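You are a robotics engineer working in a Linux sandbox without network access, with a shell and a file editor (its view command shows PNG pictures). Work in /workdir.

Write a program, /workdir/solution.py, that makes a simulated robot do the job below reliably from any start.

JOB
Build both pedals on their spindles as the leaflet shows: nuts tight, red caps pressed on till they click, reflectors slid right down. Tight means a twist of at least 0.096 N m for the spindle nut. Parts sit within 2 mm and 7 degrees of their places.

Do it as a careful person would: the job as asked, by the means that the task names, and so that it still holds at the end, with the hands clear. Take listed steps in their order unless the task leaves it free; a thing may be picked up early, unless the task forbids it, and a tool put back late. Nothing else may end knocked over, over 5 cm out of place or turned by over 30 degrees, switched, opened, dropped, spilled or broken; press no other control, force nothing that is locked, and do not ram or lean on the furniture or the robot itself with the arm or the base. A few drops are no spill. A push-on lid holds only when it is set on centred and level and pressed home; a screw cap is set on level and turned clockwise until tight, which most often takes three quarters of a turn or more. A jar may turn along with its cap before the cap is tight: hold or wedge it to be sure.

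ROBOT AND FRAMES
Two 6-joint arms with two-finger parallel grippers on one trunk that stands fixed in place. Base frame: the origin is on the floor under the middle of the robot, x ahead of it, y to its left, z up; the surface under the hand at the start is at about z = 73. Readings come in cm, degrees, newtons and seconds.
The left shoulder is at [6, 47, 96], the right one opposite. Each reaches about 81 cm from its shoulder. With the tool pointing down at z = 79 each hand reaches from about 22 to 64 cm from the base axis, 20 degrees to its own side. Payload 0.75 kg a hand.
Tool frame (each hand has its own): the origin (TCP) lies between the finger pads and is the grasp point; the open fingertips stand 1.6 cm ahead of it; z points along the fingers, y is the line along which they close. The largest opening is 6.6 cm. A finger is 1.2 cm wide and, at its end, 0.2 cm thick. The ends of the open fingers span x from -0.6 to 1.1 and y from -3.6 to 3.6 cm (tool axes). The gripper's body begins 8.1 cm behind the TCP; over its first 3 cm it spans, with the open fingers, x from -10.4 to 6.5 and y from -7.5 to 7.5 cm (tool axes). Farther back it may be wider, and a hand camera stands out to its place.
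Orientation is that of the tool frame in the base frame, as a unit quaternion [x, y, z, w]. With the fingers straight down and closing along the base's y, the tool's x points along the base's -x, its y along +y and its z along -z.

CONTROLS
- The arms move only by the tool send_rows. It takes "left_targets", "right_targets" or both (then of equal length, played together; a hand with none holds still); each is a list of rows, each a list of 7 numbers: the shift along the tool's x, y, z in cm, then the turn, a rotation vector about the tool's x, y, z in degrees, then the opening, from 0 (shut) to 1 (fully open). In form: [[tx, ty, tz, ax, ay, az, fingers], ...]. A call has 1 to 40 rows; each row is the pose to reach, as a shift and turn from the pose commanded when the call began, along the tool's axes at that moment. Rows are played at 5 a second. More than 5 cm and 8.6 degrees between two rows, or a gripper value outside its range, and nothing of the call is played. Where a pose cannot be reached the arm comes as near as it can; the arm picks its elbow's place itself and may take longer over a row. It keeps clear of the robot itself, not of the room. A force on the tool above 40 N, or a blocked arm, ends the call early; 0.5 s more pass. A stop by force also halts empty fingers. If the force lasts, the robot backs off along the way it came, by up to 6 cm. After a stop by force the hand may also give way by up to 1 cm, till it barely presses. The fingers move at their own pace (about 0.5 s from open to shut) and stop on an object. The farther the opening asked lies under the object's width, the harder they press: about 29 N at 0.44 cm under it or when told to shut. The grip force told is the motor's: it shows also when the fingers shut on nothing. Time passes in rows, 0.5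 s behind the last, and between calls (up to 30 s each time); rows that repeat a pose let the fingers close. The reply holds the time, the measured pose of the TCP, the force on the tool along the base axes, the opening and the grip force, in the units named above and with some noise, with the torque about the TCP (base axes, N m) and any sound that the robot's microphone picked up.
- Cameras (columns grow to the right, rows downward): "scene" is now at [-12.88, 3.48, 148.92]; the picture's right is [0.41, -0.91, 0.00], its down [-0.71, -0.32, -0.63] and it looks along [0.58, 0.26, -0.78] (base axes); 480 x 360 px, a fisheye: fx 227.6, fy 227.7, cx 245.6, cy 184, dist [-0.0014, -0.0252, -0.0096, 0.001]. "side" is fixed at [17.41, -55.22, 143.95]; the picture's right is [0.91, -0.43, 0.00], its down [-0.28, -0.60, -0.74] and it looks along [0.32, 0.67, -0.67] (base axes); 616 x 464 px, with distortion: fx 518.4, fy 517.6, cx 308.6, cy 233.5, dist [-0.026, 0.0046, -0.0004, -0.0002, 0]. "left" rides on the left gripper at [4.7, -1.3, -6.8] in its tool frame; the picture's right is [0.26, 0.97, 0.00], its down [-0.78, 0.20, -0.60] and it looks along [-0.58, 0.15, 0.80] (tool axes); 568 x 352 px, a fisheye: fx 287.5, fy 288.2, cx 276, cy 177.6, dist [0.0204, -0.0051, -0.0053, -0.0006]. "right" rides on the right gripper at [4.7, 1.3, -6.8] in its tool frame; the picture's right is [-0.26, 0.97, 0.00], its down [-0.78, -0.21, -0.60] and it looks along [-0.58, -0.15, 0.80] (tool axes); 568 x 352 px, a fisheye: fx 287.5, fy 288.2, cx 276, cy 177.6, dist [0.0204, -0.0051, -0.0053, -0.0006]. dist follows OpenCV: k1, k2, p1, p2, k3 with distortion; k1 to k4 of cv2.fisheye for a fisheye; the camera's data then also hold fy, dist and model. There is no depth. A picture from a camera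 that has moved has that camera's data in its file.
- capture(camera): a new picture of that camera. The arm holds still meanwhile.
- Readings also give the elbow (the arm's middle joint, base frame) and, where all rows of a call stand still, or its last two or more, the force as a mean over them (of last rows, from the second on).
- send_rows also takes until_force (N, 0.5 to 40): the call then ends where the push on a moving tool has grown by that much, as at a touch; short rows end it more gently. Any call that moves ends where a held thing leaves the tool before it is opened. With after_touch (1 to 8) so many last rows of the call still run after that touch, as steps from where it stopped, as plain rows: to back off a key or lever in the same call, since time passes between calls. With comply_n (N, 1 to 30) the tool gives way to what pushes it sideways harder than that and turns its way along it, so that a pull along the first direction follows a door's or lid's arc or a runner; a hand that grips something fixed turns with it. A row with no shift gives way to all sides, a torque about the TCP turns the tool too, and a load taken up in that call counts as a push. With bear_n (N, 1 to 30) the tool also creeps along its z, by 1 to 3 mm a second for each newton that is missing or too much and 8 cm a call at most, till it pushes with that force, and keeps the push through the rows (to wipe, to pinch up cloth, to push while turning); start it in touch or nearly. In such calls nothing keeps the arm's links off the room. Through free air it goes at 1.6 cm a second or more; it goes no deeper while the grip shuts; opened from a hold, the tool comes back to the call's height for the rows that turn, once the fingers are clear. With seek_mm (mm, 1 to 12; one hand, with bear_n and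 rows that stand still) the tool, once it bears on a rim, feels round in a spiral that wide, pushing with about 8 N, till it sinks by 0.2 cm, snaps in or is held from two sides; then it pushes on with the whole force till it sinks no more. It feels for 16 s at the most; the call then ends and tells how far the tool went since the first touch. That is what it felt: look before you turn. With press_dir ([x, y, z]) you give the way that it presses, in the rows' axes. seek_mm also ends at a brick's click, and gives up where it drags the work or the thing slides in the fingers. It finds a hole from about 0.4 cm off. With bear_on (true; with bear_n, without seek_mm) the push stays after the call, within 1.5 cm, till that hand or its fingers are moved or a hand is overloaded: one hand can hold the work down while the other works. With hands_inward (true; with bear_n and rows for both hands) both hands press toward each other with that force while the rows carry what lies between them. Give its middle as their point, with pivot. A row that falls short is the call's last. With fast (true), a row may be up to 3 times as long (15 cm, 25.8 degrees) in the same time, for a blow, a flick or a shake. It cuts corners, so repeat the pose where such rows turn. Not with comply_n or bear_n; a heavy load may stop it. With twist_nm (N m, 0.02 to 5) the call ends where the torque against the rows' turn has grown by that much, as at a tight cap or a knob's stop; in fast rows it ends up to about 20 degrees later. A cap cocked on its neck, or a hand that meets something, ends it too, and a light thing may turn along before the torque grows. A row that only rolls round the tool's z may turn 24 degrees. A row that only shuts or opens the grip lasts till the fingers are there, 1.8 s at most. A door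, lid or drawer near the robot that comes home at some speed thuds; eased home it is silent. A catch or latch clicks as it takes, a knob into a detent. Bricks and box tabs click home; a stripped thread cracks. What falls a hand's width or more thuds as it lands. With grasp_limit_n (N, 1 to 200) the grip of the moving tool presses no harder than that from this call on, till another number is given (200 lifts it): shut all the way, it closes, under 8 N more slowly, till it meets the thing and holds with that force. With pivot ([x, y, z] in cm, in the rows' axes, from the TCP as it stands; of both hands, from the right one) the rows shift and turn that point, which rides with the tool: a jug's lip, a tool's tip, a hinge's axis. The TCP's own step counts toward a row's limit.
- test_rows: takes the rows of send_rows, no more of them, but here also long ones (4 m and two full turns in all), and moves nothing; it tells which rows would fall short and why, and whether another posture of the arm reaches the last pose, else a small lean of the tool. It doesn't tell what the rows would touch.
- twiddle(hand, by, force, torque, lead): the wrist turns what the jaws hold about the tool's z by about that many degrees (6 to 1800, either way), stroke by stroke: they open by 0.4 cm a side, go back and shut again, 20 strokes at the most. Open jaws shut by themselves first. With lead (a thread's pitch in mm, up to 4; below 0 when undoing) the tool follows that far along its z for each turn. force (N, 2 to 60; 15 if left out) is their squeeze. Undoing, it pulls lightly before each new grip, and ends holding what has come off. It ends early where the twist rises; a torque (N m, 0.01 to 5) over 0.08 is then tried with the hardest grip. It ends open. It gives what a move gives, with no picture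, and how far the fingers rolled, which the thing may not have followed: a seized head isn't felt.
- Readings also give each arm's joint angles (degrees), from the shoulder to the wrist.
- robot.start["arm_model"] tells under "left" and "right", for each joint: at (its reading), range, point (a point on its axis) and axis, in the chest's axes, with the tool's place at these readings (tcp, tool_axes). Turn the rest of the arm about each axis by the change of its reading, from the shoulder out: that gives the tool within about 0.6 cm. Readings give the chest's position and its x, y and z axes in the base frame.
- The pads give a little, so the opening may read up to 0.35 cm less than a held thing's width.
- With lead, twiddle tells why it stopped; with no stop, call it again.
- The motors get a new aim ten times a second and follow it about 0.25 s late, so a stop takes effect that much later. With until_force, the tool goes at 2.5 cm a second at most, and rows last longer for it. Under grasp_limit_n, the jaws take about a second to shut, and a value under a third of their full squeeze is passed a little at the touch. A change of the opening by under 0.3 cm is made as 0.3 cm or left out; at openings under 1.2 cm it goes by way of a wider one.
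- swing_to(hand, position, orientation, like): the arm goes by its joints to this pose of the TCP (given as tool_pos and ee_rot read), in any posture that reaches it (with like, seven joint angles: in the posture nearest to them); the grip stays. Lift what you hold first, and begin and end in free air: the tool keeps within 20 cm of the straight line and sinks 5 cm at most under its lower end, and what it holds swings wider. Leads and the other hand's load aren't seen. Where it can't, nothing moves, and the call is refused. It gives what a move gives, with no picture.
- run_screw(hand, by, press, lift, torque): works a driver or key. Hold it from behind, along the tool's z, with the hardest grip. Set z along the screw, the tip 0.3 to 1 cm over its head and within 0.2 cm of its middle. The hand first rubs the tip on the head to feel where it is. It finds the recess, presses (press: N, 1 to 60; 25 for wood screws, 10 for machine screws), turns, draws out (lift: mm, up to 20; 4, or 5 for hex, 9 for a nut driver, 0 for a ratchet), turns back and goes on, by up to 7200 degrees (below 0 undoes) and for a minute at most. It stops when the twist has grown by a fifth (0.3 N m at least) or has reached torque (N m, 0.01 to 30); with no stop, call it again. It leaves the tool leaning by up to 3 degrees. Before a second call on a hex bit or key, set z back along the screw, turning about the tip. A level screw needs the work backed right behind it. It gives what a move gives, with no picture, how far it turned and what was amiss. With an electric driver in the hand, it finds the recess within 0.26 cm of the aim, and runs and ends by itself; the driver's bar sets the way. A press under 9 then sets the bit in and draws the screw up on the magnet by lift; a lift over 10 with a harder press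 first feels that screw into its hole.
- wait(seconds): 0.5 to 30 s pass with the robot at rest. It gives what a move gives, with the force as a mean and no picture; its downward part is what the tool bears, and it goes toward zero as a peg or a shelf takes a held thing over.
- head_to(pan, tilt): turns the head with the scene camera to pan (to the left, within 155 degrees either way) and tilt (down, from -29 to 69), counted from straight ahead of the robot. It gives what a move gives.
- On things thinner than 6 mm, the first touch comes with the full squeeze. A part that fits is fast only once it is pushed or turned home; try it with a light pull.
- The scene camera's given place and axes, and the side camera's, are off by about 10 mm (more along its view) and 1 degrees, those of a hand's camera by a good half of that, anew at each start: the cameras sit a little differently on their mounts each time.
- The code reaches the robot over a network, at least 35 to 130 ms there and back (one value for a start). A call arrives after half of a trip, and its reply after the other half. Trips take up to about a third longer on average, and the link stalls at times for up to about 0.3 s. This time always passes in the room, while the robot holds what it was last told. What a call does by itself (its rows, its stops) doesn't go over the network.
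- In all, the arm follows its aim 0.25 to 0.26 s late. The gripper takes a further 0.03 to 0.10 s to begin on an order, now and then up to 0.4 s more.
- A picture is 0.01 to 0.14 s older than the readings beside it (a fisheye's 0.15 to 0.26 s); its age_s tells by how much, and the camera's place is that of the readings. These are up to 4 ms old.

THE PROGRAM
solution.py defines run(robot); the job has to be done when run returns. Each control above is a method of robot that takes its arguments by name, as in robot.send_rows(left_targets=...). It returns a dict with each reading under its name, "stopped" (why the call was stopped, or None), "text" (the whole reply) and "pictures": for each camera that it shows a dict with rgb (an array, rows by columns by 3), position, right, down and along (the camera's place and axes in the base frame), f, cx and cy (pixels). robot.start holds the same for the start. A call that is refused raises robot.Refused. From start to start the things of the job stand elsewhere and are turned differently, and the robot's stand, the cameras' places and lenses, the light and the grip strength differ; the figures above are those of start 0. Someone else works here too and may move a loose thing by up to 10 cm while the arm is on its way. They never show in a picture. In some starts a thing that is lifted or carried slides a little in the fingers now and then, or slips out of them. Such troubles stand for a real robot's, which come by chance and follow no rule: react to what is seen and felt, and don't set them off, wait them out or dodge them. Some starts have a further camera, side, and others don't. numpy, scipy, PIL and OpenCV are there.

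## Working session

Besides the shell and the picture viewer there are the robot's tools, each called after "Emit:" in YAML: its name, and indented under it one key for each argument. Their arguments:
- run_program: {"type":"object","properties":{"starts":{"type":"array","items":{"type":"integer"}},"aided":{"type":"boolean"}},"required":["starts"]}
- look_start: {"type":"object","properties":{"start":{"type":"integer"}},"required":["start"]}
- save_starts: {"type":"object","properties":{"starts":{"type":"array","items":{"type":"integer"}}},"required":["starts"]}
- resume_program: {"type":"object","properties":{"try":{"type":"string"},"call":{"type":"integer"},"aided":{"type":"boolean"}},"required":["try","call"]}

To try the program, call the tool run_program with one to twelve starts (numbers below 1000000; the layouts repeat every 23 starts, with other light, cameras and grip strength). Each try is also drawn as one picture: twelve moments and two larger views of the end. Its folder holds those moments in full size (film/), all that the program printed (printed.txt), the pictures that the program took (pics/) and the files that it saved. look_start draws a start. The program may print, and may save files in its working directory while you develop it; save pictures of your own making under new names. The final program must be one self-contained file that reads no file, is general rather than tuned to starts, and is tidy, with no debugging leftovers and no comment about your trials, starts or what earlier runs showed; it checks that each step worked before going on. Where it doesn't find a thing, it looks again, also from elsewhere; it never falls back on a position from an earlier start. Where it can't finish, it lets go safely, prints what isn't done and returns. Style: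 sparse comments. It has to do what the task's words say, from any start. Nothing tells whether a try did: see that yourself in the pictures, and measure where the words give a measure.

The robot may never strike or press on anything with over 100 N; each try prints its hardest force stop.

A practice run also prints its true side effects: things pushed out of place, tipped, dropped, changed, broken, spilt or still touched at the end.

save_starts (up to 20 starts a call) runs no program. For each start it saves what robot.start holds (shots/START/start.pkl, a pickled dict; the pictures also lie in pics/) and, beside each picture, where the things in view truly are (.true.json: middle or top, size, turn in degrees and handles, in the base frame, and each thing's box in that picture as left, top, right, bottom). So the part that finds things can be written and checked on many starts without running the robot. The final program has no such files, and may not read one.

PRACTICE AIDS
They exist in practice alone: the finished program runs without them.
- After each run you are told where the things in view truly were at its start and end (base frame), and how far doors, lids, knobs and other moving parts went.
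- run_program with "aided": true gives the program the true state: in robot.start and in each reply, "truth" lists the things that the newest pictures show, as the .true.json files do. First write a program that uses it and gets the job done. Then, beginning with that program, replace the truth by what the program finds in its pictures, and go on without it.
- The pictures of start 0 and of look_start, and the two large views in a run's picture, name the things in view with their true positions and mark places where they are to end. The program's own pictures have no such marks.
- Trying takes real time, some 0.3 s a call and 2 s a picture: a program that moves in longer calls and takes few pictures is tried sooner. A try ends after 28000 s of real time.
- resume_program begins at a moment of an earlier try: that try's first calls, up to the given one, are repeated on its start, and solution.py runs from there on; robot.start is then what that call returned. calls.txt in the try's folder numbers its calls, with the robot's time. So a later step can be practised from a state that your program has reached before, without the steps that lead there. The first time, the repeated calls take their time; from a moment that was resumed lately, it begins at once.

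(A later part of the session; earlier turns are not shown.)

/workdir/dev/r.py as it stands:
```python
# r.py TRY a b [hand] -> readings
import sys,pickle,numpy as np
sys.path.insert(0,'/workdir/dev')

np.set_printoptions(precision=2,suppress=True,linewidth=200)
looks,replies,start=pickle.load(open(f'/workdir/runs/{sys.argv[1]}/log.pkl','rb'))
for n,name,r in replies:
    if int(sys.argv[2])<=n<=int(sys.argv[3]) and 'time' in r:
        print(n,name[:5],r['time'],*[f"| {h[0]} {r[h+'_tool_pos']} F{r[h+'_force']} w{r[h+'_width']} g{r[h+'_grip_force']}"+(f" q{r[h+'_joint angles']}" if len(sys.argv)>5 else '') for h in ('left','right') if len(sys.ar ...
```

Emit:
run_program:
  starts: [0,4,7,18,20,2]
  aided: true

```text
start 0: the program ran to its end; ended at 1989 s after 1327 calls; force stops 0; side effects: none; picture: runs/045_start0/film.png
truly, at the start (base frame, cm): pedal body middle [65.6, 16.8, 77.7], turned 28.0 degrees; pedal bearing middle [55.5, 16.0, 75.3], turned -90.0 degrees; amber reflector middle [54.5, 24.0, 77.0], turned -90.0 degrees; amber reflector middle [54.5, 29.5, 77.0], turned -90.0 degrees; pedal body middle [64.7, -15.7, 77.7], turned 19.0 degrees; pedal bearing middle [55.5, -17.0, 75.3], turned -90.0 degrees; amber reflector middle [54.5, -25.0, 77.0], turned -90.0 degrees; amber reflector middle [54.5, -30.5, 77.0], turned -90.0 degrees; spindle nut middle [42.9, 14.9, 74.6], turned 28.0 degrees; dust cap middle [36.8, 20.6, 74.1], turned -153.0 degrees; spindle nut middle [47.0, -17.0, 74.6], turned -90.0 degrees; dust cap middle [41.9, -23.9, 75.3], turned -177.0 degrees; blue nipple driver middle [36.2, 49.0, 79.6], turned -90.0 degrees; rim plug middle [25.3, 47.6, 75.2], turned -90.0 degrees; driver holder middle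 [36.0, 49.0, 75.3], turned -90.0 degrees; rim plug middle [21.7, 47.6, 75.2], turned -90.0 degrees
truly, at the end (base frame, cm): pedal body middle [44.7, 6.0, 80.3], turned 89.0 degrees; pedal bearing middle [44.7, 6.0, 83.7], turned -99.0 degrees; amber reflector middle [44.8, 9.9, 80.3], turned -92.0 degrees; amber reflector middle [44.6, 2.1, 80.3], turned -91.0 degrees; pedal body middle [44.4, -6.4, 80.3], turned 113.0 degrees; pedal bearing middle [44.4, -6.4, 83.7], turned -78.0 degrees; amber reflector middle [45.9, -10.0, 80.3], turned -67.0 degrees; amber reflector middle [42.9, -2.8, 80.3], turned -68.0 degrees; spindle nut middle [44.7, 6.0, 84.4], turned 1.0 degrees; dust cap middle [44.7, 6.0, 84.3], turned -94.0 degrees; spindle nut middle [44.4, -6.4, 84.4], turned -120.0 degrees; dust cap middle [44.4, -6.4, 84.3], turned 2.0 degrees; pedal holder middle [44.6, -0.2, 79.6], turned -91.0 degrees; pedal parts board middle [55.5, -0.5, 74.7], turned -90.0 degrees; blue nipple driver middle [36.2, 49.0, 79.6], turned -90.0 degrees; driver holder middle [36.0, 49.0, 75.3], turned -90.0 degrees
Trouble: a bearing does not go home
Trouble: the grip on a nut is not right
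Trouble: the grip on a nut is not right
Trouble: the fingers do not get down to the holder
Trouble: a holder does not lie as it seemed to
Trouble: a holder has been moved
Trouble: a holder has been moved
Trouble: a holder has been moved
== FAILED pushing the holder back a holder has been moved

start 4: the program ran to its end; ended at 2301 s after 1559 calls; force stops 0; side effects: none; picture: runs/045_start4/film.png
truly, at the start (base frame, cm): pedal body middle [68.0, 13.5, 77.7], turned 51.0 degrees; pedal bearing middle [55.5, 21.0, 75.3], turned -90.0 degrees; amber reflector middle [54.5, 29.0, 77.0], turned -90.0 degrees; amber reflector middle [54.5, 34.5, 77.0], turned -90.0 degrees; pedal body middle [61.1, -12.9, 77.7], turned 123.0 degrees; pedal bearing middle [55.5, -12.0, 75.3], turned -90.0 degrees; amber reflector middle [54.5, -20.0, 77.0], turned -90.0 degrees; amber reflector middle [54.5, -25.5, 77.0], turned -90.0 degrees; spindle nut middle [47.8, 14.3, 74.6], turned -178.0 degrees; dust cap middle [37.0, 22.8, 74.1], turned -77.0 degrees; spindle nut middle [40.5, -10.7, 73.9], turned 90.0 degrees; dust cap middle [36.8, -15.0, 74.1], turned -29.0 degrees; blue nipple driver middle [36.2, 54.0, 79.6], turned -90.0 degrees; pedal holder middle [58.5, 4.5, 79.6], turned -90.0 degrees; pedal parts board middle [56.5, 4.5, 74.7], turned -90.0 degrees; rim plug middle [25.3, 52.6, 75.2], turned -90.0 degrees
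truly, at the end (base frame, cm): pedal body middle [58.8, 10.5, 80.3], turned 89.0 degrees; pedal bearing middle [58.8, 10.5, 83.7], turned -110.0 degrees; amber reflector middle [58.8, 14.3, 80.3], turned -91.0 degrees; amber reflector middle [58.7, 6.5, 80.3], turned -91.0 degrees; pedal body middle [58.8, -2.0, 80.3], turned -94.0 degrees; pedal bearing middle [58.8, -2.0, 83.7], turned -54.0 degrees; amber reflector middle [58.5, -5.9, 80.3], turned -94.0 degrees; amber reflector middle [59.1, 1.9, 80.3], turned -94.0 degrees; spindle nut middle [58.8, 10.4, 84.4], turned 174.0 degrees; dust cap middle [58.8, 10.5, 84.3], turned 152.0 degrees; spindle nut middle [58.8, -2.0, 84.4], turned -18.0 degrees; dust cap middle [58.8, -2.0, 84.3], turned -97.0 degrees; pedal parts board middle [55.8, 4.2, 74.7], turned -90.0 degrees; pedal holder middle [58.8, 4.2, 79.6], turned -90.0 degrees; blue nipple driver middle [36.2, 54.0, 79.6], turned -90.0 degrees; rim plug middle [25.3, 52.6, 75.2], turned -90.0 degrees
Trouble: the grip on a spindle is not right
Trouble: the grip on a spindle is not right
Trouble: the grip on a spindle is not right
Trouble: the fingers do not get down to the holder
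== END call 1559 cpu 48

start 7: the program ran to its end; ended at 1960 s after 1360 calls; force stops 0; side effects: none; picture: runs/045_start7/film.png
truly, at the start (base frame, cm): pedal body middle [62.5, 20.5, 77.7], turned 122.0 degrees; pedal bearing middle [55.5, 16.0, 75.3], turned -90.0 degrees; amber reflector middle [54.5, 24.0, 77.0], turned -90.0 degrees; amber reflector middle [54.5, 29.5, 77.0], turned -90.0 degrees; pedal body middle [67.1, -6.6, 77.7], turned 72.0 degrees; pedal bearing middle [55.5, -17.0, 75.3], turned -90.0 degrees; amber reflector middle [54.5, -25.0, 77.0], turned -90.0 degrees; amber reflector middle [54.5, -30.5, 77.0], turned -90.0 degrees; spindle nut middle [46.8, 4.9, 74.6], turned -61.0 degrees; dust cap middle [43.9, 20.2, 75.3], turned -136.0 degrees; spindle nut middle [39.5, -17.0, 73.4], turned -142.0 degrees; dust cap middle [42.8, -22.7, 75.3], turned -90.0 degrees; blue nipple driver middle [36.2, 49.0, 79.6], turned -90.0 degrees; driver holder middle [36.0, 49.0, 75.3], turned -90.0 degrees; pedal parts board middle [56.5, -0.5, 74.7], turned -90.0 degrees; pedal holder middle [58.5, -0.5, 79.6], turned -90.0 degrees
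truly, at the end (base frame, cm): pedal body middle [58.5, 5.9, 80.3], turned 90.0 degrees; pedal bearing middle [58.4, 5.9, 83.7], turned -98.0 degrees; amber reflector middle [58.4, 9.8, 80.3], turned -90.0 degrees; amber reflector middle [58.4, 2.0, 80.3], turned -90.0 degrees; pedal body middle [58.3, -6.5, 80.3], turned 90.0 degrees; pedal bearing middle [58.3, -6.5, 83.7], turned -111.0 degrees; amber reflector middle [58.3, -10.3, 80.3], turned -90.0 degrees; amber reflector middle [58.3, -2.5, 80.3], turned -90.0 degrees; spindle nut middle [58.4, 5.9, 84.4], turned -49.0 degrees; dust cap middle [58.5, 5.9, 84.3], turned 24.0 degrees; spindle nut middle [58.3, -6.5, 84.4], turned -102.0 degrees; dust cap middle [58.3, -6.5, 84.3], turned 100.0 degrees; pedal parts board middle [55.5, -0.5, 74.7], turned -90.0 degrees; pedal holder middle [58.4, -0.3, 79.6], turned -91.0 degrees; blue nipple driver middle [36.2, 49.0, 79.6], turned -90.0 degrees; rim plug middle [25.3, 47.6, 75.2], turned -90.0 degrees
Trouble: the fingers do not get down to the holder
Trouble: the fingers do not get down to the holder
== END call 1360 cpu 44

start 18: the program ran to its end; ended at 1841 s after 1192 calls; force stops 0; side effects: none; picture: runs/045_start18/film.png
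truly, at the start (base frame, cm): pedal body middle [64.4, 22.7, 77.7], turned 98.0 degrees; pedal bearing middle [55.5, 21.0, 75.3], turned -90.0 degrees; amber reflector middle [54.5, 29.0, 77.0], turned -90.0 degrees; amber reflector middle [54.5, 34.5, 77.0], turned -90.0 degrees; pedal body middle [69.9, 7.9, 77.7], turned -76.0 degrees; pedal bearing middle [55.5, -12.0, 75.3], turned -90.0 degrees; amber reflector middle [54.5, -20.0, 77.0], turned -90.0 degrees; amber reflector middle [54.5, -25.5, 77.0], turned -90.0 degrees; spindle nut middle [36.4, 15.3, 73.4], turned -110.0 degrees; dust cap middle [43.1, 27.1, 75.3], turned -169.0 degrees; spindle nut middle [46.4, -15.4, 74.6], turned 113.0 degrees; dust cap middle [39.5, -17.6, 74.1], turned 146.0 degrees; blue nipple driver middle [36.2, 54.0, 79.6], turned -90.0 degrees; driver holder middle [36.0, 54.0, 75.3], turned -90.0 degrees; pedal parts board middle [56.5, 4.5, 74.7], turned -90.0 degrees; pedal holder middle [58.5, 4.5, 79.6], turned -90.0 degrees
truly, at the end (base frame, cm): pedal body middle [44.6, 5.9, 80.3], turned 90.0 degrees; pedal bearing middle [44.5, 5.9, 83.7], turned -152.0 degrees; amber reflector middle [44.5, 9.8, 80.3], turned -90.0 degrees; amber reflector middle [44.6, 2.0, 80.3], turned -90.0 degrees; pedal body middle [44.4, -6.5, 80.3], turned -92.0 degrees; pedal bearing middle [44.4, -6.5, 83.7], turned -121.0 degrees; amber reflector middle [44.3, -10.4, 80.3], turned -92.0 degrees; amber reflector middle [44.5, -2.6, 80.3], turned -92.0 degrees; spindle nut middle [44.6, 5.9, 84.4], turned 123.0 degrees; dust cap middle [44.6, 5.9, 84.3], turned 46.0 degrees; spindle nut middle [44.4, -6.5, 84.4], turned 82.0 degrees; dust cap middle [44.4, -6.5, 84.3], turned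 167.0 degrees; pedal holder middle [44.5, -0.3, 79.6], turned -91.0 degrees; pedal parts board middle [55.3, 4.0, 74.7], turned -90.0 degrees; pedal leaflet middle [83.2, 4.5, 86.3], turned -90.0 degrees; blue nipple driver middle [36.2, 54.0, 79.6], turned -90.0 degrees
Trouble: a nut does not lie as it seemed to
Trouble: a nut does not lie as it seemed to
Trouble: a reflector does not lie as it seemed to
Trouble: a holder does not lie as it seemed to
Trouble: a holder has been moved
Trouble: a holder has been moved
Trouble: a holder has been moved
Trouble: a holder has been moved
== FAILED pushing the holder back a holder has been moved

start 20: the program ran to its end; ended at 2155 s after 1371 calls; force stops 0; side effects: none; picture: runs/045_start20/film.png
truly, at the start (base frame, cm): pedal body middle [68.8, 17.3, 77.7], turned -88.0 degrees; pedal bearing middle [55.5, 21.0, 75.3], turned -90.0 degrees; amber reflector middle [54.5, 29.0, 77.0], turned -90.0 degrees; amber reflector middle [54.5, 34.5, 77.0], turned -90.0 degrees; pedal body middle [67.3, -11.8, 77.7], turned -96.0 degrees; pedal bearing middle [55.5, -12.0, 75.3], turned -90.0 degrees; amber reflector middle [54.5, -20.0, 77.0], turned -90.0 degrees; amber reflector middle [54.5, -25.5, 77.0], turned -90.0 degrees; spindle nut middle [40.2, 22.5, 73.9], turned -146.0 degrees; dust cap middle [44.5, 24.4, 75.3], turned 79.0 degrees; spindle nut middle [31.5, -7.2, 73.4], turned -35.0 degrees; dust cap middle [45.5, -18.4, 75.3], turned 127.0 degrees; pedal parts board middle [56.5, 4.5, 74.7], turned -90.0 degrees; pedal holder middle [58.5, 4.5, 79.6], turned -90.0 degrees; blue nipple driver middle [36.2, 54.0, 79.6], turned -90.0 degrees; rim plug middle [25.3, 52.6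, 75.2], turned -90.0 degrees
truly, at the end (base frame, cm): pedal body middle [58.4, 10.6, 80.3], turned -87.0 degrees; pedal bearing middle [58.4, 10.6, 83.7], turned -110.0 degrees; amber reflector middle [58.1, 14.4, 80.3], turned -87.0 degrees; amber reflector middle [58.6, 6.6, 80.3], turned -87.0 degrees; pedal body middle [58.7, -1.8, 80.3], turned 92.0 degrees; pedal bearing middle [58.7, -1.8, 83.7], turned -79.0 degrees; amber reflector middle [58.8, -5.7, 80.3], turned -88.0 degrees; amber reflector middle [58.5, 2.1, 80.3], turned -88.0 degrees; spindle nut middle [58.4, 10.6, 84.4], turned 44.0 degrees; dust cap middle [58.4, 10.6, 84.3], turned -87.0 degrees; spindle nut middle [58.7, -1.8, 84.4], turned 129.0 degrees; dust cap middle [58.7, -1.8, 84.3], turned 141.0 degrees; pedal parts board middle [55.6, 4.1, 74.7], turned -90.0 degrees; pedal holder middle [58.5, 4.4, 79.6], turned -89.0 degrees; blue nipple driver middle [36.2, 54.0, 79.6], turned -90.0 degrees; rim plug middle [25.3, 52.6, 75.2], turned -90.0 degrees
Trouble: the fingers do not get down to the holder
Trouble: the fingers do not get down to the holder
== END call 1371 cpu 44

start 2: the program ran to its end; ended at 1792 s after 1237 calls; force stops 0; side effects: none; picture: runs/045_start2/film.png
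truly, at the start (base frame, cm): pedal body middle [66.1, 23.5, 77.7], turned -23.0 degrees; pedal bearing middle [55.5, 21.0, 75.3], turned -90.0 degrees; amber reflector middle [54.5, 29.0, 77.0], turned -90.0 degrees; amber reflector middle [54.5, 34.5, 77.0], turned -90.0 degrees; pedal body middle [67.6, -16.1, 77.7], turned -52.0 degrees; pedal bearing middle [55.5, -12.0, 75.3], turned -90.0 degrees; amber reflector middle [54.5, -20.0, 77.0], turned -90.0 degrees; amber reflector middle [54.5, -25.5, 77.0], turned -90.0 degrees; spindle nut middle [41.1, 26.9, 74.6], turned 125.0 degrees; dust cap middle [46.5, 29.0, 75.3], turned -90.0 degrees; spindle nut middle [47.0, -12.0, 74.6], turned -90.0 degrees; dust cap middle [39.4, -17.0, 74.6], turned -49.0 degrees; blue nipple driver middle [36.2, 54.0, 79.6], turned -90.0 degrees; pedal parts board middle [56.5, 4.5, 74.7], turned -90.0 degrees; rim plug middle [25.3, 52.6, 75.2], turned -90.0 degrees; pedal holder middle [58.5, 4.5, 79.6], turned -90.0 degrees
truly, at the end (base frame, cm): pedal body middle [58.4, 10.6, 80.3], turned -89.0 degrees; pedal bearing middle [58.3, 10.6, 83.7], turned -111.0 degrees; amber reflector middle [58.3, 14.5, 80.3], turned -89.0 degrees; amber reflector middle [58.4, 6.7, 80.3], turned -89.0 degrees; pedal body middle [58.4, -1.7, 80.3], turned 91.0 degrees; pedal bearing middle [58.4, -1.8, 83.7], turned -81.0 degrees; amber reflector middle [58.4, -5.6, 80.3], turned -89.0 degrees; amber reflector middle [58.3, 2.2, 80.3], turned -89.0 degrees; spindle nut middle [58.4, 10.7, 84.4], turned -51.0 degrees; dust cap middle [58.4, 10.6, 84.3], turned 80.0 degrees; spindle nut middle [58.4, -1.7, 84.4], turned -62.0 degrees; dust cap middle [58.4, -1.7, 84.3], turned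 178.0 degrees; pedal parts board middle [55.8, 4.2, 74.7], turned -90.0 degrees; pedal holder middle [58.4, 4.5, 79.6], turned -90.0 degrees; blue nipple driver middle [36.2, 54.0, 79.6], turned -90.0 degrees; rim plug middle [25.3, 52.6, 75.2], turned -90.0 degrees
Trouble: the grip on a spindle is not right
Trouble: the fingers do not get down to the holder
== END call 1237 cpu 42
```

```bash
cd /workdir; for s in 0 18 4 7; do echo "#### $s"; sed -n '/^== 15/,$p' runs/045_start$s/trace.txt | cut -c1-150 | head -24; done
```

```text
#### 0
== 15 pushing the holder back call 1283 cpu 43
1283 take_holder hol[0. 0. 0.] t[0. 0.] y0
1286   look l b0.90 h0.58 0.58 hol[0. 0. 0.] t[0. 0.] y0
1289   look l b- h0.72 0.72 hol[0. 0. 0.] t[0. 0.] y0
1296   look r b- h0.54 0.54 hol[0. 0. 0.] t[0. 0.] y0
1299   look r b- h0.54 0.54 hol[0. 0. 0.] t[0. 0.] y0
Trouble: the fingers do not get down to the holder
1307 take_holder hol[0. 0. 0.] t[0. 0.] y0
1312   look l b1.00 h- - hol[0. 0. 0.] t[0. 0.] y0
1312 lose holder
Trouble: a holder does not lie as it seemed to
1314 take_holder hol[0. 0. 0.] t[0. 0.] y0
1317   look l b0.91 h- - hol[0. 0. 0.] t[0. 0.] y0
Trouble: a holder has been moved
1319 take_holder hol[0. 0. 0.] t[0. 0.] y0
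1321   look l b0.82 h- - hol[0. 0. 0.] t[0. 0.] y0
Trouble: a holder has been moved
1323 take_holder hol[0. 0. 0.] t[0. 0.] y0
1325   look l b0.78 h- - hol[0. 0. 0.] t[0. 0.] y0
Trouble: a holder has been moved
== FAILED pushing the holder back a holder has been moved
#### 18
== 15 pushing the holder back call 1166 cpu 42
1166 take_holder hol[0. 0. 0.] t[ 0. -0.] y0
1169   look l b1.00 h0.69 0.69 hol[0. 0. 0.] t[ 0. -0.] y0
1172   look l b- h0.15 0.15 hol[0. 0. 0.] t[ 0. -0.] y0
1172 lose holder
Trouble: a holder does not lie as it seemed to
1174 take_holder hol[0. 0. 0.] t[ 0. -0.] y0
1178   look l b0.25 h- - hol[0. 0. 0.] t[ 0. -0.] y0 LOW:board0.25
Trouble: a holder has been moved
1180 take_holder hol[0. 0. 0.] t[ 0. -0.] y0
1182   look l b0.26 h- - hol[0. 0. 0.] t[ 0. -0.] y0 LOW:board0.26
Trouble: a holder has been moved
1184 take_holder hol[0. 0. 0.] t[ 0. -0.] y0
1186   look l b0.25 h- - hol[0. 0. 0.] t[ 0. -0.] y0 LOW:board0.25
Trouble: a holder has been moved
1188 take_holder hol[0. 0. 0.] t[ 0. -0.] y0
1190   look l b0.25 h- - hol[0. 0. 0.] t[ 0. -0.] y0 LOW:board0.25
Trouble: a holder has been moved
== FAILED pushing the holder back a holder has been moved
#### 4
== 15 pushing the holder back call 1491 cpu 46
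1491 take_holder hol[0. 0. 0.] t[-0.  0.] y-0
1494   look l b- h0.61 0.61 hol[0. 0. 0.] t[-0.  0.] y-0
1497   look l b- h0.70 0.70 hol[0. 0. 0.] t[-0.  0.] y-0
Trouble: the fingers do not get down to the holder
1505 take_holder hol[0. 0. 0.] t[-0.  0.] y-0
1510   look l b- h0.58 0.58 hol[0. 0. 0.] t[-0.  0.] y-0
1513   look l b- h0.82 0.82 hol[0. 0. 0.] t[-0.  0.] y-0
1523   look r b1.00 h0.69 0.69 hol[0. 0. 0.] t[-0.  0.] y-0
1526   look r b- h0.75 0.75 hol[0. 0. 0.] t[-0.  0.] y-0 LOW:body0.00
1531   look l b0.99 h0.73 0.73 hol[0. 0. 0.] t[-0.  0.] y-0
1533   look r b1.00 h0.55 0.55 hol[0. 0. 0.] t[-0.  0.] y-0
1536   look l b0.94 h0.65 0.65 hol[0. 0. 0.] t[-0.  0.] y-0
1538   look r b0.83 h0.57 0.57 hol[0. 0. 0.] t[-0.  0.] y-0
1541   look l b0.98 h0.44 0.44 hol[0. 0. 0.] t[-0.  0.] y-0
1544   look r b1.00 h0.78 0.78 hol[0. 0. 0.] t[-0.  0.] y-0
1552   look l b0.89 h0.83 0.83 hol[0. 0. 0.] t[-0.  0.] y-0
1559   look r b0.88 h0.92 0.92 hol[0. 0. 0.] t[-0.  0.] y-0
1559   leave_holder (array([ 0.24, -0.25, -0.  , -0.03,  0.04,  0.38]), [([58.8, 4.2, 79.6], -90.0)])
== END call 1559 cpu 48
#### 7
== 15 pushing the holder back call 1252 cpu 41
1252 take_holder hol[0. 0. 0.] t[-0. -0.] y-0
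1255   look l b0.72 h1.00 1.00 hol[0. 0. 0.] t[-0. -0.] y-0
1258   look l b1.00 h0.86 0.86 hol[0. 0. 0.] t[ 0. -0.] y0
1266   look r b0.75 h0.92 0.92 hol[0. 0. 0.] t[ 0. -0.] y0
1269   look r b1.00 h0.57 0.57 hol[0. 0. 0.] t[ 0. -0.] y0
Trouble: the fingers do not get down to the holder
1277 take_holder hol[0. 0. 0.] t[ 0. -0.] y0
1282   look l b0.82 h1.00 1.00 hol[0. 0. 0.] t[ 0. -0.] y0
1285   look l b1.00 h0.93 0.93 hol[0. 0. 0.] t[ 0. -0.] y0
1293   look r b0.73 h1.00 1.00 hol[0. 0. 0.] t[ 0. -0.] y0
1296   look r b1.00 h0.64 0.64 hol[0. 0. 0.] t[ 0. -0.] y0
Trouble: the fingers do not get down to the holder
1304 take_holder hol[0. 0. 0.] t[ 0. -0.] y0
1309   look l b0.82 h1.00 1.00 hol[0. 0. 0.] t[ 0. -0.] y0
1312   look l b1.00 h0.93 0.93 hol[0. 0. 0.] t[ 0. -0.] y0
1320   look r b0.76 h0.92 0.92 hol[0. 0. 0.] t[ 0. -0.] y0
1323   look r b1.00 h0.69 0.69 hol[0. 0. 0.] t[ 0. -0.] y0
1332   look l b0.96 h0.75 0.75 hol[0. 0. 0.] t[ 0. -0.] y0 LOW:reflector0.00
1334   look r b0.93 h1.00 1.00 hol[0. 0. 0.] t[ 0. -0.] y0
1337   look l b0.96 h0.90 0.90 hol[0. 0. 0.] t[ 0. -0.] y0
1339   look r b0.96 h1.00 1.00 hol[0. 0. 0.] t[ 0. -0.] y0
1342   look l b0.99 h0.69 0.69 hol[0. 0. 0.] t[ 0. -0.] y0
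1345   look r b0.95 h0.78 0.78 hol[0. 0. 0.] t[ 0. -0.] y0
```

```bash
cd /workdir; sed -n '/^== 6/,/^== 9/p' runs/045_start0/trace.txt | cut -c1-170 | grep -v "^[0-9]*   recover" | head -150
```

```text
== 6 the right bearing call 372 cpu 15
372 pick ('bea[ 10.08 -16.92   0.78] t[0. 0.] y91', 'right', 'tilt 10 az -130 flip 1 open 3.7')
378   look r b0.93 h0.64 0.87 bea[ 10.08 -16.93   0.78] t[0. 0.] y91 [err[-0.1 -0.1 -0. ] T0 z0.8 Y-90]
381   look r b1.00 h0.69 1.00 bea[ 10.09 -16.93   0.78] t[-0.  0.] y91 [err[-0.1 -0.1 -0. ] T0 z0.8 Y-90]
388   look r b1.00 h0.67 1.00 bea[ 10.09 -16.93   0.77] t[-0.  0.] y91 [err[-0.1 -0.1 -0. ] T0 z0.8 Y-90]
395   attach 1.78
398   look r b0.87 h0.66 0.67 bea[  9.91 -17.09   2.94] t[ 0. -1.] y91 [err[-0.1 -0.1 -0.1] T0 z3.0 Y-90] in[ 0.14 -0.01  1.69]
404   look r b0.81 h0.89 0.61 bea[-0.15 -6.26 11.73] t[-0.  0.] y70 [err[-0.2  0.  -0.1] T1 z11.8 Y-110] in[ 0.13 -0.01  1.71]
414   look r b0.87 h0.85 0.64 bea[ 0.05 -6.32 11.22] t[-0. -0.] y69 [err[-0.2 -0.  -0.1] T0 z11.3 Y-111] in[ 0.13 -0.02  1.73]
418   look r b0.86 h0.83 0.65 bea[-0.03 -6.23 11.06] t[-0. -0.] y69 [err[-0.1 -0.  -0.1] T1 z11.2 Y-111] in[ 0.12 -0.02  1.74]
420   sink 0.10 off[0 0] at[-0.01  0.06] F[-2.2 -0.9  0.7]
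424   look r b0.84 h0.85 0.80 bea[-0.01 -6.22 10.48] t[-0. -0.] y70 [err[-0.1 -0.  -0.2] T2 z10.6 Y-111]
424 approach bea[-0.01 -6.22 10.48] t[-0. -0.] y70
427   look r b0.94 h0.84 0.83 bea[ 0.05 -6.21 10.68] t[-0. -0.] y70 [err[-0.1 -0.  -0. ] T2 z10.6 Y-111]
430   look r b0.92 h0.90 0.71 bea[ 0.05 -6.21 10.69] t[0. 0.] y70 [err[-0.1 -0.  -0. ] T2 z10.6 Y-111]
434     push [0.05 0.1 ] z 11.27 [-6.8 -8.2  1.9]
435     push [0.04 0.08] z 11.26 [-5.  -5.   5.8]
436     push [0.04 0.09] z 11.23 [ 4.2  6.  14.4]
437     push [-0.04  0.03] z 11.08 [ 3.2  3.7 16.1]
438     push [-0.04  0.03] z 11.06 [-2.7 -1.9 15.4]
439     push [-0.02  0.03] z 10.94 [ 4.9  7.3 21.4]
440     push [-0.03  0.02] z 10.93 [-5.2 -5.4 17.1]
441     push [-0.02  0.04] z 10.73 [ 0.3  1.1 20.5]
442     push [-0.04  0.04] z 10.70 [ 1.4  2.9 21.4]
443     push [-0.03  0.03] z 10.35 [ 5.6  5.6 22.7]
444     push [-0.04  0.03] z 10.17 [ 5.1  6.4 22.6]
445     push [-0.02  0.03] z 10.13 [ 4.   5.4 28.4]
448   look r b0.96 h0.82 0.92 bea[-0.03 -6.22  9.36] t[-0. -0.] y-0 [err[-0.  -0.   0.1] T1 z9.3 Y-111]
Trouble: a bearing does not go home
450 approach bea[-0.03 -6.22  9.36] t[-0. -0.] y-0
452   look r b0.93 h0.83 0.91 bea[-0.03 -6.21  9.34] t[-0. -0.] y-0 [err[-0. -0.  0.] T1 z9.3 Y-111]
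455   look r b0.93 h0.84 0.60 bea[-0.03 -6.21  9.36] t[-0. -0.] y0 [err[-0.  -0.   0.1] T1 z9.3 Y-111]
464     push [0.07 0.03] z 10.15 [2.2 1.9 2.7]
465     push [-0.06 -0.05] z 9.92 [ -8.3 -10.1   0.6]
466     push [-0.01  0.02] z 9.90 [-1.4 -1.4  6.4]
467     push [-0.01  0.  ] z 9.88 [-6.4 -5.4 13.5]
468     push [0.   0.01] z 9.77 [ 3.1  3.5 25. ]
469     push [0.01 0.  ] z 9.77 [ 3.2  3.7 25.8]
472   look r b0.96 h0.87 0.96 bea[ 0.   -6.19  9.17] t[0. 0.] y-0 [err[-0.  0. -0.] T0 z9.2 Y-111]
== 7 the left nut call 472 cpu 18
472 pick ('nut[-2.84 14.86  0.01] t[0. 0.] y1', 'left', 'tilt 10 az -200 flip 1 open 3.6')
478   look l b1.00 h0.86 0.57 nut[-2.84 14.87  0.01] t[0. 0.] y1 [err[0.1 0.1 0.1] T0 z0.0 Y28]
481   look l b1.00 h0.70 0.52 nut[-2.84 14.87  0.01] t[0. 0.] y1 [err[0.1 0.1 0.1] T0 z0.0 Y28]
487   look l b1.00 h0.68 0.40 nut[-2.84 14.87  0.01] t[0. 0.] y1 [err[0.1 0.1 0.1] T0 z0.0 Y28]
489   attach 1.68
492   look l b- h0.93 0.54 nut[-2.74 14.6   2.91] t[1. 0.] y1 [err[ 0.   0.1 -0. ] T0 z3.0 Y28] in[-0.05  0.    1.94]
498   look l b0.74 h0.72 0.50 nut[-0.1   6.24 11.71] t[ 0. -0.] y-40 [err[-0.1  0.1 -0. ] T1 z11.8 Y-13] in[-0.06  0.    1.94]
501   look l b0.67 h0.80 0.66 nut[-0.03  6.18 11.24] t[ 0. -0.] y-40 [err[-0.1  0.1 -0.1] T1 z11.3 Y-13] in[-0.06  0.01  1.95]
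505   look l b0.71 h0.70 0.59 nut[ 0.13  6.12 10.86] t[-0. -0.] y-40 [err[-0.1  0.  -0.1] T1 z10.9 Y-13] in[-0.06  0.01  1.95] LOW:bearing0.00
511   sink -0.02 off[0 0] at[-0.03  0.01] F[-3.7  1.5  2.6]
515   look l b0.82 h0.79 0.82 nut[ 0.    6.17 10.42] t[ 0. -0.] y-40 [err[ 0.  -0.   0.1] T0 z10.4 Y-13] LOW:bearing0.00
515 approach nut[ 0.    6.17 10.42] t[ 0. -0.] y-40
520   look l b0.89 h0.92 0.73 nut[-0.    6.2  10.35] t[-0. -0.] y-40 [err[ 0. -0. -0.] T0 z10.4 Y-13]
523   look l b0.84 h0.88 0.88 nut[ 0.01  6.2  10.36] t[-1.  0.] y-40 [err[0. 0. 0.] T0 z10.4 Y-13]
530   stroke (False, np.float64(-168.0), [0.17, 0.1, 0.03], 1.68)
535   stroke (False, np.float64(-168.0), [0.14, 0.18, 0.04], 1.66)
539   look l b0.68 h0.95 0.64 nut[ 0.    6.2  10.22] t[-0. -0.] y-40 [err[ 0. -0. -0.] T0 z10.2 Y37] LOW:bearing0.33
541   stroke (False, np.float64(-168.0), [0.17, 0.12, 0.05], 1.68)
546   stroke (False, np.float64(-168.0), [-0.27, -0.23, 0.02], 1.66)
550   stroke (False, np.float64(-167.0), [-0.01, 0.11, 0.03], 1.66)
554   look l b0.61 h0.91 0.82 nut[-0.    6.2   9.97] t[-0. -0.] y-40 [err[ 0. -0.  0.] T0 z9.9 Y116]
558   stroke (False, np.float64(-167.0), [-0.23, -0.24, 0.01], 1.68)
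563    # send_rows ['stopped in row 15 (left hand): the torque grew by the amount asked; the commanded pose is now the measured one']
572   stroke (True, np.float64(10.0), [-0.11, 0.05, 0.23], 1.66)
576   look l b0.90 h0.91 1.00 nut[-0.   6.2  9.8] t[-0. -0.] y-40 [err[ 0.  -0.   0.1] T0 z9.8 Y1]
== 8 the right nut call 576 cpu 22
576 pick ('nut[  1.58 -17.01   0.03] t[-0.  0.] y1', 'right', 'tilt 10 az -120 flip 1 open 3.6')
582   look r b0.85 h0.91 0.66 nut[  1.58 -17.01   0.03] t[-0.  0.] y1 [err[-0.1  0.1  0.1] T0 z0.0 Y-90]
585   look r b0.93 h0.94 0.56 nut[  1.59 -17.02   0.02] t[0. 0.] y1 [err[-0.1  0.1  0.1] T0 z0.0 Y-90]
592   look r b0.88 h0.98 0.34 nut[  1.59 -17.02   0.02] t[0. 0.] y1 [err[-0.1  0.1  0.1] T0 z0.0 Y-90]
598   attach 1.66
601   look r b0.84 h0.93 0.58 nut[  1.72 -16.95   2.52] t[ 0. -0.] y1 [err[-0.2  0.  -0. ] T0 z2.6 Y-90] in[0.11 0.   1.97]
607   look r b0.89 h0.95 0.68 nut[-0.24 -6.5  11.52] t[1. 0.] y-30 [err[-0.  0. -0.] T0 z11.5 Y-120] in[0.11 0.   1.97]
612   look r b0.82 h0.93 0.70 nut[-0.07 -6.27 11.12] t[ 1. -0.] y-30 [err[-0.1  0.  -0. ] T1 z11.1 Y-120] in[ 0.11 -0.    1.97]
619   look r b0.86 h0.91 0.79 nut[-0.01 -6.2  10.93] t[ 1. -1.] y-30 [err[-0.1 -0.  -0. ] T2 z10.9 Y-120] in[ 0.11 -0.    1.97]
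621   sink -0.00 off[0 0] at[-0.04  0.07] F[0.5 0.3 1.5]
625   look r b0.85 h0.91 0.70 nut[ 0.02 -6.2  10.42] t[ 0. -0.] y-30 [err[ 0.  -0.   0.1] T0 z10.4 Y-120] LOW:bearing0.00
625 approach nut[ 0.02 -6.2  10.42] t[ 0. -0.] y-30
630   look r b0.92 h0.90 0.87 nut[ 0.01 -6.18 10.4 ] t[ 0. -0.] y-30 [err[-0.   0.   0.1] T0 z10.4 Y-120]
633   look r b0.92 h1.00 0.78 nut[ 0.01 -6.18 10.41] t[-0. -0.] y-30 [err[0.  0.  0.1] T0 z10.4 Y-120] LOW:bearing0.24
652   stroke (False, np.float64(168.0), [0.05, -0.15, 0.07], 1.66)
664   stroke (False, np.float64(168.0), [-0.08, 0.07, 0.05], 1.66)
668   look r b0.71 h0.59 0.66 nut[ 0.   -6.18 10.36] t[-0. -0.] y-30 [err[-0.   0.   0.1] T0 z10.2 Y-64] LOW:body0.08
678   stroke (False, np.float64(168.0), [-0.01, 0.15, 0.01], 1.66)
686   stroke (False, np.float64(167.0), [-0.06, -0.12, 0.03], 1.66)
693   stroke (False, np.float64(167.0), [-0.15, 0.17, 0.01], 1.68)
697   look r b0.87 h0.72 0.68 nut[ 0.   -6.18 10.17] t[-0. -0.] y-30 [err[-0.   0.   0.2] T0 z9.9 Y9] LOW:bearing0.00 LOW:body0.10
Trouble: the grip on a nut is not right
709 approach nut[ 0.   -6.18 10.17] t[-0. -0.] y-30
714   look r b0.95 h0.65 0.76 nut[-0.01 -6.19 10.14] t[-0. -0.] y-30 [err[-0.   0.   0.2] T0 z9.9 Y9] LOW:bearing0.00
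717   look r b0.91 h0.91 0.62 nut[-0.01 -6.19 10.13] t[-0. -0.] y-30 [err[-0.   0.   0.2] T0 z9.9 Y9] LOW:bearing0.00
Trouble: the grip on a nut is not right
738 approach nut[-0.01 -6.19 10.13] t[-0. -0.] y-30
743   look r b0.93 h0.88 0.87 nut[-0.02 -6.19 10.12] t[-0. -0.] y-30 [err[-0.   0.   0.2] T0 z9.9 Y9] LOW:bearing0.00
746   look r b0.92 h0.92 0.70 nut[-0.02 -6.2  10.11] t[-0. -0.] y-30 [err[-0.   0.   0.2] T0 z9.9 Y9] LOW:bearing0.00
765    # send_rows ['stopped in row 5 (right hand): the torque grew by the amount asked; the commanded pose is now the measured one']
781   stroke (False, np.float64(167.0), [0.1, -0.15, 0.14], 1.78)
791    # send_rows ['stopped in row 19 (right hand): the torque grew by the amount asked; the commanded pose is now the measured on']
795   stroke (True, np.float64(22.0), [0.12, -0.1, 0.22], 1.66)
799   look r b0.97 h0.93 0.65 nut[-0.02 -6.19  9.85] t[ 0. -0.] y-30 [err[0.1 0.  0.1] T0 z9.8 Y-120] LOW:bearing0.00
== 9 the left cap call 799 cpu 27
```

```bash
cd /workdir/dev; python r.py 045_start0 628 712 r q | cut -c1-150; python v.py 045_start0 633 668 697 717
```

```text
628 send_ 953.4 | r [44.55, -5.73, 87.52] F[2.3, 2.1, 3.1] w2.88 g0.0 q[47.2, 47.8, 0.0, 50.4, -0.8, 80.2, 2.7]
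629 send_ 954.2 | r [44.5, -5.73, 87.47] F[-1.8, -2.8, -0.7] w2.88 g0.0 q[47.3, 47.8, 0.0, 50.5, -0.8, 80.2, 2.7]
631 send_ 955.5 | r [44.47, -5.8, 86.03] F[0.3, 0.7, 2.5] w2.88 g0.0 q[47.5, 48.1, 0.0, 52.6, -1.4, 77.6, 2.8]
632 send_ 956.4 | r [44.37, -5.83, 85.78] F[2.8, 3.4, -0.4] w2.88 g0.1 q[47.5, 48.2, 0.0, 53.0, -1.4, 77.3, 2.8]
634 send_ 957.7 | r [44.48, -5.62, 85.72] F[5.1, 6.0, 0.3] w2.88 g0.0 q[47.5, 48.2, 0.0, 53.1, -1.2, 76.5, 2.8]
635 send_ 959.3 | r [44.41, -5.74, 85.5] F[-6.2, -6.3, 0.4] w2.88 g0.1 q[47.5, 48.3, 0.0, 53.3, -1.2, 76.6, 3.0]
636 send_ 960.3 | r [44.39, -5.77, 85.34] F[-9.5, -10.4, -0.7] w2.88 g0.0 q[47.5, 48.6, 0.0, 53.1, -1.2, 76.9, 3.0]
637 send_ 963.0 | r [44.48, -5.7, 85.5] F[9.7, 10.9, -1.2] w2.88 g0.1 q[47.5, 48.2, 0.0, 53.5, -1.2, 76.1, 3.1]
638 send_ 965.6 | r [44.39, -5.78, 85.39] F[-8.5, -9.7, 0.1] w2.88 g0.0 q[47.4, 48.6, 0.0, 52.9, -1.2, 77.1, 3.1]
639 send_ 968.2 | r [44.51, -5.7, 85.51] F[10.4, 12.4, -1.2] w2.88 g0.1 q[47.4, 48.2, 0.0, 53.5, -1.2, 76.1, 3.1]
640 send_ 970.9 | r [44.36, -5.88, 85.46] F[-6.8, -7.1, 0.6] w2.88 g0.1 q[47.4, 48.3, 0.0, 53.4, -1.1, 76.9, 3.1]
641 send_ 971.7 | r [44.36, -5.87, 85.45] F[-3.2, -4.1, 0.3] w2.88 g0.0 q[47.4, 48.3, 0.0, 53.4, -1.1, 76.9, 3.1]
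642 send_ 974.0 | r [44.38, -5.8, 85.31] F[-3.9, -4.2, 1.1] w2.88 g0.1 q[47.4, 48.7, 0.0, 52.9, -1.0, 77.1, -167.3]
643 send_ 976.6 | r [44.61, -5.79, 85.46] F[8.2, 10.1, -1.7] w2.88 g0.0 q[47.3, 48.4, 0.0, 53.2, -1.1, 76.4, -167.4]
644 send_ 979.2 | r [44.64, -5.95, 85.5] F[-0.9, -0.5, 2.5] w2.88 g0.0 q[47.1, 48.5, 0.0, 52.9, -1.1, 77.0, -167.2]
645 send_ 982.2 | r [44.67, -5.84, 85.56] F[10.3, 9.8, -1.3] w2.88 g0.1 q[47.2, 48.3, 0.0, 53.2, -1.1, 76.4, -167.2]
646 send_ 984.8 | r [44.55, -5.9, 85.64] F[1.9, 1.3, 2.2] w2.88 g0.1 q[47.2, 48.2, 0.0, 53.2, -1.0, 76.8, -167.1]
647 send_ 985.6 | r [44.56, -6.03, 85.26] F[-8.2, -8.7, -0.1] w2.88 g0.1 q[47.0, 48.5, 0.0, 53.3, -0.9, 76.8, -167.1]
648 send_ 987.5 | r [44.52, -5.97, 85.35] F[-4.1, -5.5, -1.4] w2.88 g0.1 q[47.1, 48.7, 0.0, 52.9, -0.9, 77.2, -167.0]
649 send_ 989.1 | r [44.6, -5.84, 85.5] F[10.6, 12.3, -1.0] w2.88 g0.0 q[47.1, 48.2, 0.0, 53.6, -0.9, 76.1, -167.0]
650 send_ 991.8 | r [44.55, -6.01, 85.43] F[-5.4, -4.7, 1.0] w2.88 g0.1 q[47.0, 48.3, 0.0, 53.4, -0.8, 76.7, -167.0]
651 send_ 993.0 | r [44.42, -5.87, 85.45] F[6.2, 7.7, 5.2] w1.64 g28.8 q[47.2, 48.3, 0.0, 53.3, -0.7, 76.7, -167.0]
652 send_ 1005.7 | r [44.32, -5.98, 85.46] F[-2.3, -2.2, 0.2] w1.66 g28.6 q[47.1, 47.7, 0.0, 54.5, -0.6, 76.1, 167.5]
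653 send_ 1007.0 | r [44.25, -6.08, 85.38] F[1.8, 1.5, 2.0] w2.86 g0.1 q[47.1, 47.7, 0.0, 54.7, -0.6, 76.1, 167.8]
654 send_ 1010.8 | r [44.21, -6.17, 85.08] F[-2.9, -2.5, -0.7] w2.86 g0.0 q[47.1, 47.7, 0.0, 55.3, -0.6, 75.5, -167.3]
655 send_ 1012.2 | r [44.43, -6.01, 85.16] F[-8.5, -10.8, -0.7] w2.86 g0.0 q[47.1, 48.4, 0.0, 53.8, -0.6, 76.4, -167.6]
656 send_ 1013.1 | r [44.45, -6.01, 85.15] F[-2.2, -1.6, 1.2] w2.86 g0.0 q[47.0, 48.5, 0.0, 53.7, -0.6, 76.4, -167.5]
657 send_ 1014.9 | r [44.56, -6.01, 85.42] F[-3.2, -3.5, -1.2] w2.86 g0.1 q[46.9, 48.5, 0.0, 53.2, -0.5, 76.9, -167.6]
658 send_ 1016.8 | r [44.67, -5.87, 85.35] F[8.2, 7.9, -2.5] w2.86 g0.1 q[46.9, 48.2, 0.0, 53.9, -0.4, 75.6, -167.6]
659 send_ 1019.6 | r [44.6, -5.92, 85.45] F[1.4, 1.5, 2.1] w2.86 g0.0 q[46.9, 48.4, 0.0, 53.3, -0.3, 76.5, -167.6]
660 send_ 1020.4 | r [44.47, -6.05, 85.06] F[-10.2, -10.0, -0.2] w2.86 g0.0 q[46.9, 48.9, 0.0, 53.1, -0.3, 77.2, -167.6]
661 send_ 1023.4 | r [44.67, -5.9, 85.3] F[10.2, 11.7, -2.1] w2.86 g0.1 q[46.9, 48.5, 0.0, 53.4, -0.3, 76.2, -167.4]
662 send_ 1025.1 | r [44.58, -5.93, 85.66] F[-6.5, -6.0, -1.2] w2.86 g0.0 q[46.8, 48.3, 0.0, 53.1, -0.2, 76.9, -167.5]
663 send_ 1026.3 | r [44.53, -5.83, 85.65] F[4.4, 5.5, 1.6] w1.66 g28.7 q[47.0, 48.3, 0.0, 53.0, -0.2, 76.9, -167.4]
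664 send_ 1037.9 | r [44.48, -5.81, 85.58] F[7.4, 8.7, 5.2] w1.66 g28.9 q[47.0, 48.0, 0.0, 53.7, 0.0, 76.1, 167.5]
665 send_ 1039.1 | r [44.41, -5.89, 85.42] F[4.4, 5.0, 1.5] w2.86 g0.1 q[47.0, 48.0, 0.0, 54.0, -0.1, 76.1, 167.6]
666 send_ 1043.0 | r [44.38, -5.9, 85.37] F[-3.6, -3.4, -1.1] w2.86 g0.0 q[47.0, 48.0, 0.0, 54.2, -0.1, 76.0, -167.3]
667 send_ 1043.8 | r [44.36, -5.87, 85.26] F[6.6, 7.0, 0.6] w2.86 g0.0 q[47.0, 48.0, 0.0, 54.4, 0.0, 75.7, -167.7]
669 send_ 1046.0 | r [44.37, -6.12, 85.2] F[-8.0, -9.3, 0.2] w2.86 g0.0 q[47.3, 48.0, 0.0, 54.4, -1.5, 76.2, -167.6]
670 send_ 1048.8 | r [44.37, -5.85, 85.63] F[10.0, 9.9, -1.7] w2.86 g0.1 q[47.5, 48.0, 0.0, 53.7, -1.5, 76.5, -167.5]
671 send_ 1049.9 | r [44.43, -5.82, 85.47] F[9.9, 12.6, -2.5] w2.86 g0.0 q[47.5, 47.7, 0.0, 54.4, -1.6, 75.5, -167.3]
672 send_ 1052.7 | r [44.46, -6.12, 85.46] F[-0.8, -1.0, 1.6] w2.86 g0.1 q[47.3, 47.7, 0.0, 54.5, -1.5, 76.0, -167.3]
673 send_ 1053.8 | r [44.45, -6.12, 85.43] F[-0.1, -1.1, 1.8] w2.86 g0.1 q[47.3, 47.7, 0.0, 54.5, -1.5, 76.0, -167.3]
674 send_ 1054.6 | r [44.37, -6.13, 85.05] F[-9.9, -10.7, 0.4] w2.86 g0.1 q[47.3, 48.3, 0.0, 54.2, -1.3, 76.4, -167.3]
675 send_ 1057.4 | r [44.44, -5.8, 85.35] F[8.2, 8.3, -1.6] w2.86 g0.0 q[47.5, 48.0, 0.0, 54.3, -1.5, 75.6, -167.1]
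676 send_ 1059.1 | r [44.37, -6.0, 85.4] F[-5.3, -6.2, -2.0] w2.86 g0.1 q[47.3, 47.9, 0.0, 54.3, -1.4, 76.1, -167.1]
677 send_ 1060.3 | r [44.34, -5.91, 85.43] F[0.8, 2.1, 2.5] w1.68 g29.0 q[47.4, 47.7, 0.0, 54.6, -1.3, 75.7, -167.1]
678 send_ 1073.3 | r [44.34, -5.95, 85.46] F[4.8, 4.0, 0.4] w1.66 g29.0 q[47.4, 47.5, 0.0, 54.8, -1.3, 75.5, 167.6]
679 send_ 1074.6 | r [44.3, -5.97, 85.27] F[5.2, 6.2, 0.7] w2.88 g0.0 q[47.4, 47.5, 0.0, 55.3, -1.2, 75.1, 167.7]
680 send_ 1078.4 | r [44.18, -6.08, 85.04] F[-1.0, -1.8, -0.9] w2.88 g0.0 q[47.4, 47.5, 0.0, 55.8, -1.2, 74.9, -167.4]
681 send_ 1080.0 | r [44.23, -6.08, 85.16] F[-9.4, -9.4, -0.4] w2.88 g0.1 q[47.3, 47.8, 0.0, 55.0, -1.0, 75.8, -167.8]
682 send_ 1080.9 | r [44.35, -6.03, 85.1] F[-10.9, -9.5, -0.5] w2.88 g0.0 q[47.2, 48.2, 0.0, 54.3, -1.0, 76.1, -167.8]
683 send_ 1083.9 | r [44.55, -5.98, 85.59] F[9.5, 9.6, -1.6] w2.88 g0.0 q[47.1, 47.9, 0.0, 53.8, -0.9, 76.3, -167.8]
684 send_ 1085.0 | r [44.48, -5.92, 85.67] F[9.2, 9.7, -2.4] w2.88 g0.1 q[47.2, 47.9, 0.0, 53.8, -0.9, 76.3, -167.7]
685 send_ 1086.2 | r [44.44, -5.89, 85.65] F[0.0, -0.2, 1.1] w1.66 g28.8 q[47.2, 47.6, 0.0, 54.3, -0.8, 75.9, -167.7]
686 send_ 1096.4 | r [44.42, -5.89, 85.56] F[2.0, 1.8, 0.3] w1.66 g28.6 q[47.2, 47.6, 0.0, 54.5, -0.8, 75.6, 167.2]
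687 send_ 1097.7 | r [44.35, -5.85, 85.48] F[6.0, 5.8, 0.7] w2.86 g0.1 q[47.2, 47.6, 0.0, 54.8, -0.7, 75.3, 167.5]
688 send_ 1101.5 | r [44.29, -5.93, 85.39] F[1.1, 2.0, 0.1] w2.86 g0.0 q[47.2, 47.6, 0.0, 54.9, -0.7, 75.4, -167.3]
689 send_ 1103.2 | r [44.41, -6.11, 85.19] F[-10.1, -10.2, -0.6] w2.86 g0.0 q[46.9, 48.1, 0.0, 54.2, -0.4, 76.2, -167.4]
690 send_ 1106.2 | r [44.41, -5.96, 85.63] F[8.5, 7.7, -2.4] w2.86 g0.0 q[47.4, 47.9, 0.0, 53.9, -1.4, 76.5, -167.2]
691 send_ 1107.2 | r [44.51, -5.9, 85.67] F[9.3, 10.4, -0.6] w2.86 g0.1 q[47.4, 47.8, 0.0, 54.0, -1.5, 76.1, -167.1]
692 send_ 1108.5 | r [44.48, -5.87, 85.63] F[7.2, 5.9, 2.7] w1.68 g29.2 q[47.4, 47.6, 0.0, 54.5, -1.3, 75.5, -167.2]
693 send_ 1117.9 | r [44.44, -5.81, 85.54] F[6.4, 6.5, 1.0] w1.68 g29.0 q[47.5, 47.7, 0.0, 54.5, -1.5, 75.5, 167.4]
694 send_ 1119.1 | r [44.41, -5.79, 85.41] F[5.3, 5.9, 0.5] w2.88 g0.0 q[47.5, 47.7, 0.0, 54.8, -1.4, 75.2, 167.7]
695 send_ 1123.0 | r [44.28, -5.92, 85.09] F[4.9, 5.6, 0.4] w2.88 g0.1 q[47.5, 47.6, 0.0, 55.4, -1.5, 74.8, -167.3]
696 send_ 1123.8 | r [44.2, -5.98, 84.86] F[6.5, 7.0, 0.6] w2.88 g0.0 q[47.5, 47.6, 0.0, 55.8, -1.4, 74.5, -167.4]
698 send_ 1125.6 | r [44.16, -6.06, 85.18] F[-4.2, -3.9, 1.1] w2.88 g0.2 q[47.5, 47.6, 0.0, 55.2, -1.4, 75.6, -167.3]
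699 send_ 1127.5 | r [44.29, -6.06, 85.46] F[-0.1, -1.4, -1.2] w2.88 g0.0 q[47.4, 47.6, 0.0, 54.7, -1.4, 76.0, -167.1]
700 send_ 1129.1 | r [44.41, -6.03, 85.54] F[9.5, 9.7, -3.1] w2.88 g0.0 q[47.4, 47.4, 0.0, 55.0, -1.5, 75.4, -167.1]
701 send_ 1130.1 | r [44.34, -6.09, 85.66] F[9.5, 9.7, -1.8] w2.88 g0.0 q[47.4, 47.0, 0.0, 55.4, -1.5, 75.3, -167.0]
702 send_ 1133.0 | r [44.22, -6.19, 85.34] F[-2.1, -3.8, 1.5] w2.88 g0.1 q[47.4, 47.4, 0.0, 55.4, -1.4, 75.6, -167.1]
703 send_ 1133.8 | r [44.23, -6.2, 85.18] F[-5.8, -6.1, 1.5] w2.88 g0.1 q[47.4, 47.5, 0.0, 55.4, -1.4, 75.5, -166.9]
704 send_ 1134.6 | r [44.24, -6.2, 85.16] F[-5.5, -4.6, 1.2] w2.88 g0.1 q[47.4, 47.5, 0.0, 55.4, -1.4, 75.5, -166.9]
705 send_ 1135.5 | r [44.25, -6.21, 85.15] F[-5.5, -5.1, 0.6] w2.88 g0.1 q[47.3, 47.6, 0.0, 55.4, -1.4, 75.5, -166.9]
706 send_ 1136.8 | r [44.13, -6.11, 85.12] F[5.0, 5.6, 3.0] w2.16 g29.0 q[47.5, 47.6, 0.0, 55.5, -1.3, 75.4, -166.7]
707 send_ 1137.8 | r [44.13, -6.11, 85.12] F[4.7, 4.7, 3.1] w2.16 g28.7 q[47.5, 47.6, 0.0, 55.5, -1.3, 75.4, -166.7]
708 send_ 1138.9 | r [44.13, -6.11, 85.12] F[6.0, 4.5, 1.9] w2.16 g28.9 q[47.5, 47.6, 0.0, 55.5, -1.3, 75.4, -166.7]
709 send_ 1140.1 | r [44.11, -6.12, 85.1] F[1.7, 0.6, 1.3] w3.36 g0.1 q[47.5, 47.5, 0.0, 55.6, -1.3, 75.4, -166.7]
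710 send_ 1141.8 | r [43.86, -6.33, 88.31] F[0.1, -1.3, -4.8] w2.84 g0.0 q[47.5, 45.6, 0.0, 52.9, -1.3, 80.6, -166.7]
711 send_ 1147.8 | r [44.28, -5.78, 88.2] F[-9.1, -10.0, -1.2] w2.84 g0.1 q[47.4, 47.4, 0.0, 49.8, -0.9, 81.8, 3.1]
712 send_ 1148.6 | r [44.36, -5.74, 87.33] F[1.7, 1.2, 3.2] w2.84 g0.1 q[47.5, 47.8, 0.0, 50.7, -1.2, 80.2, 3.4]
```

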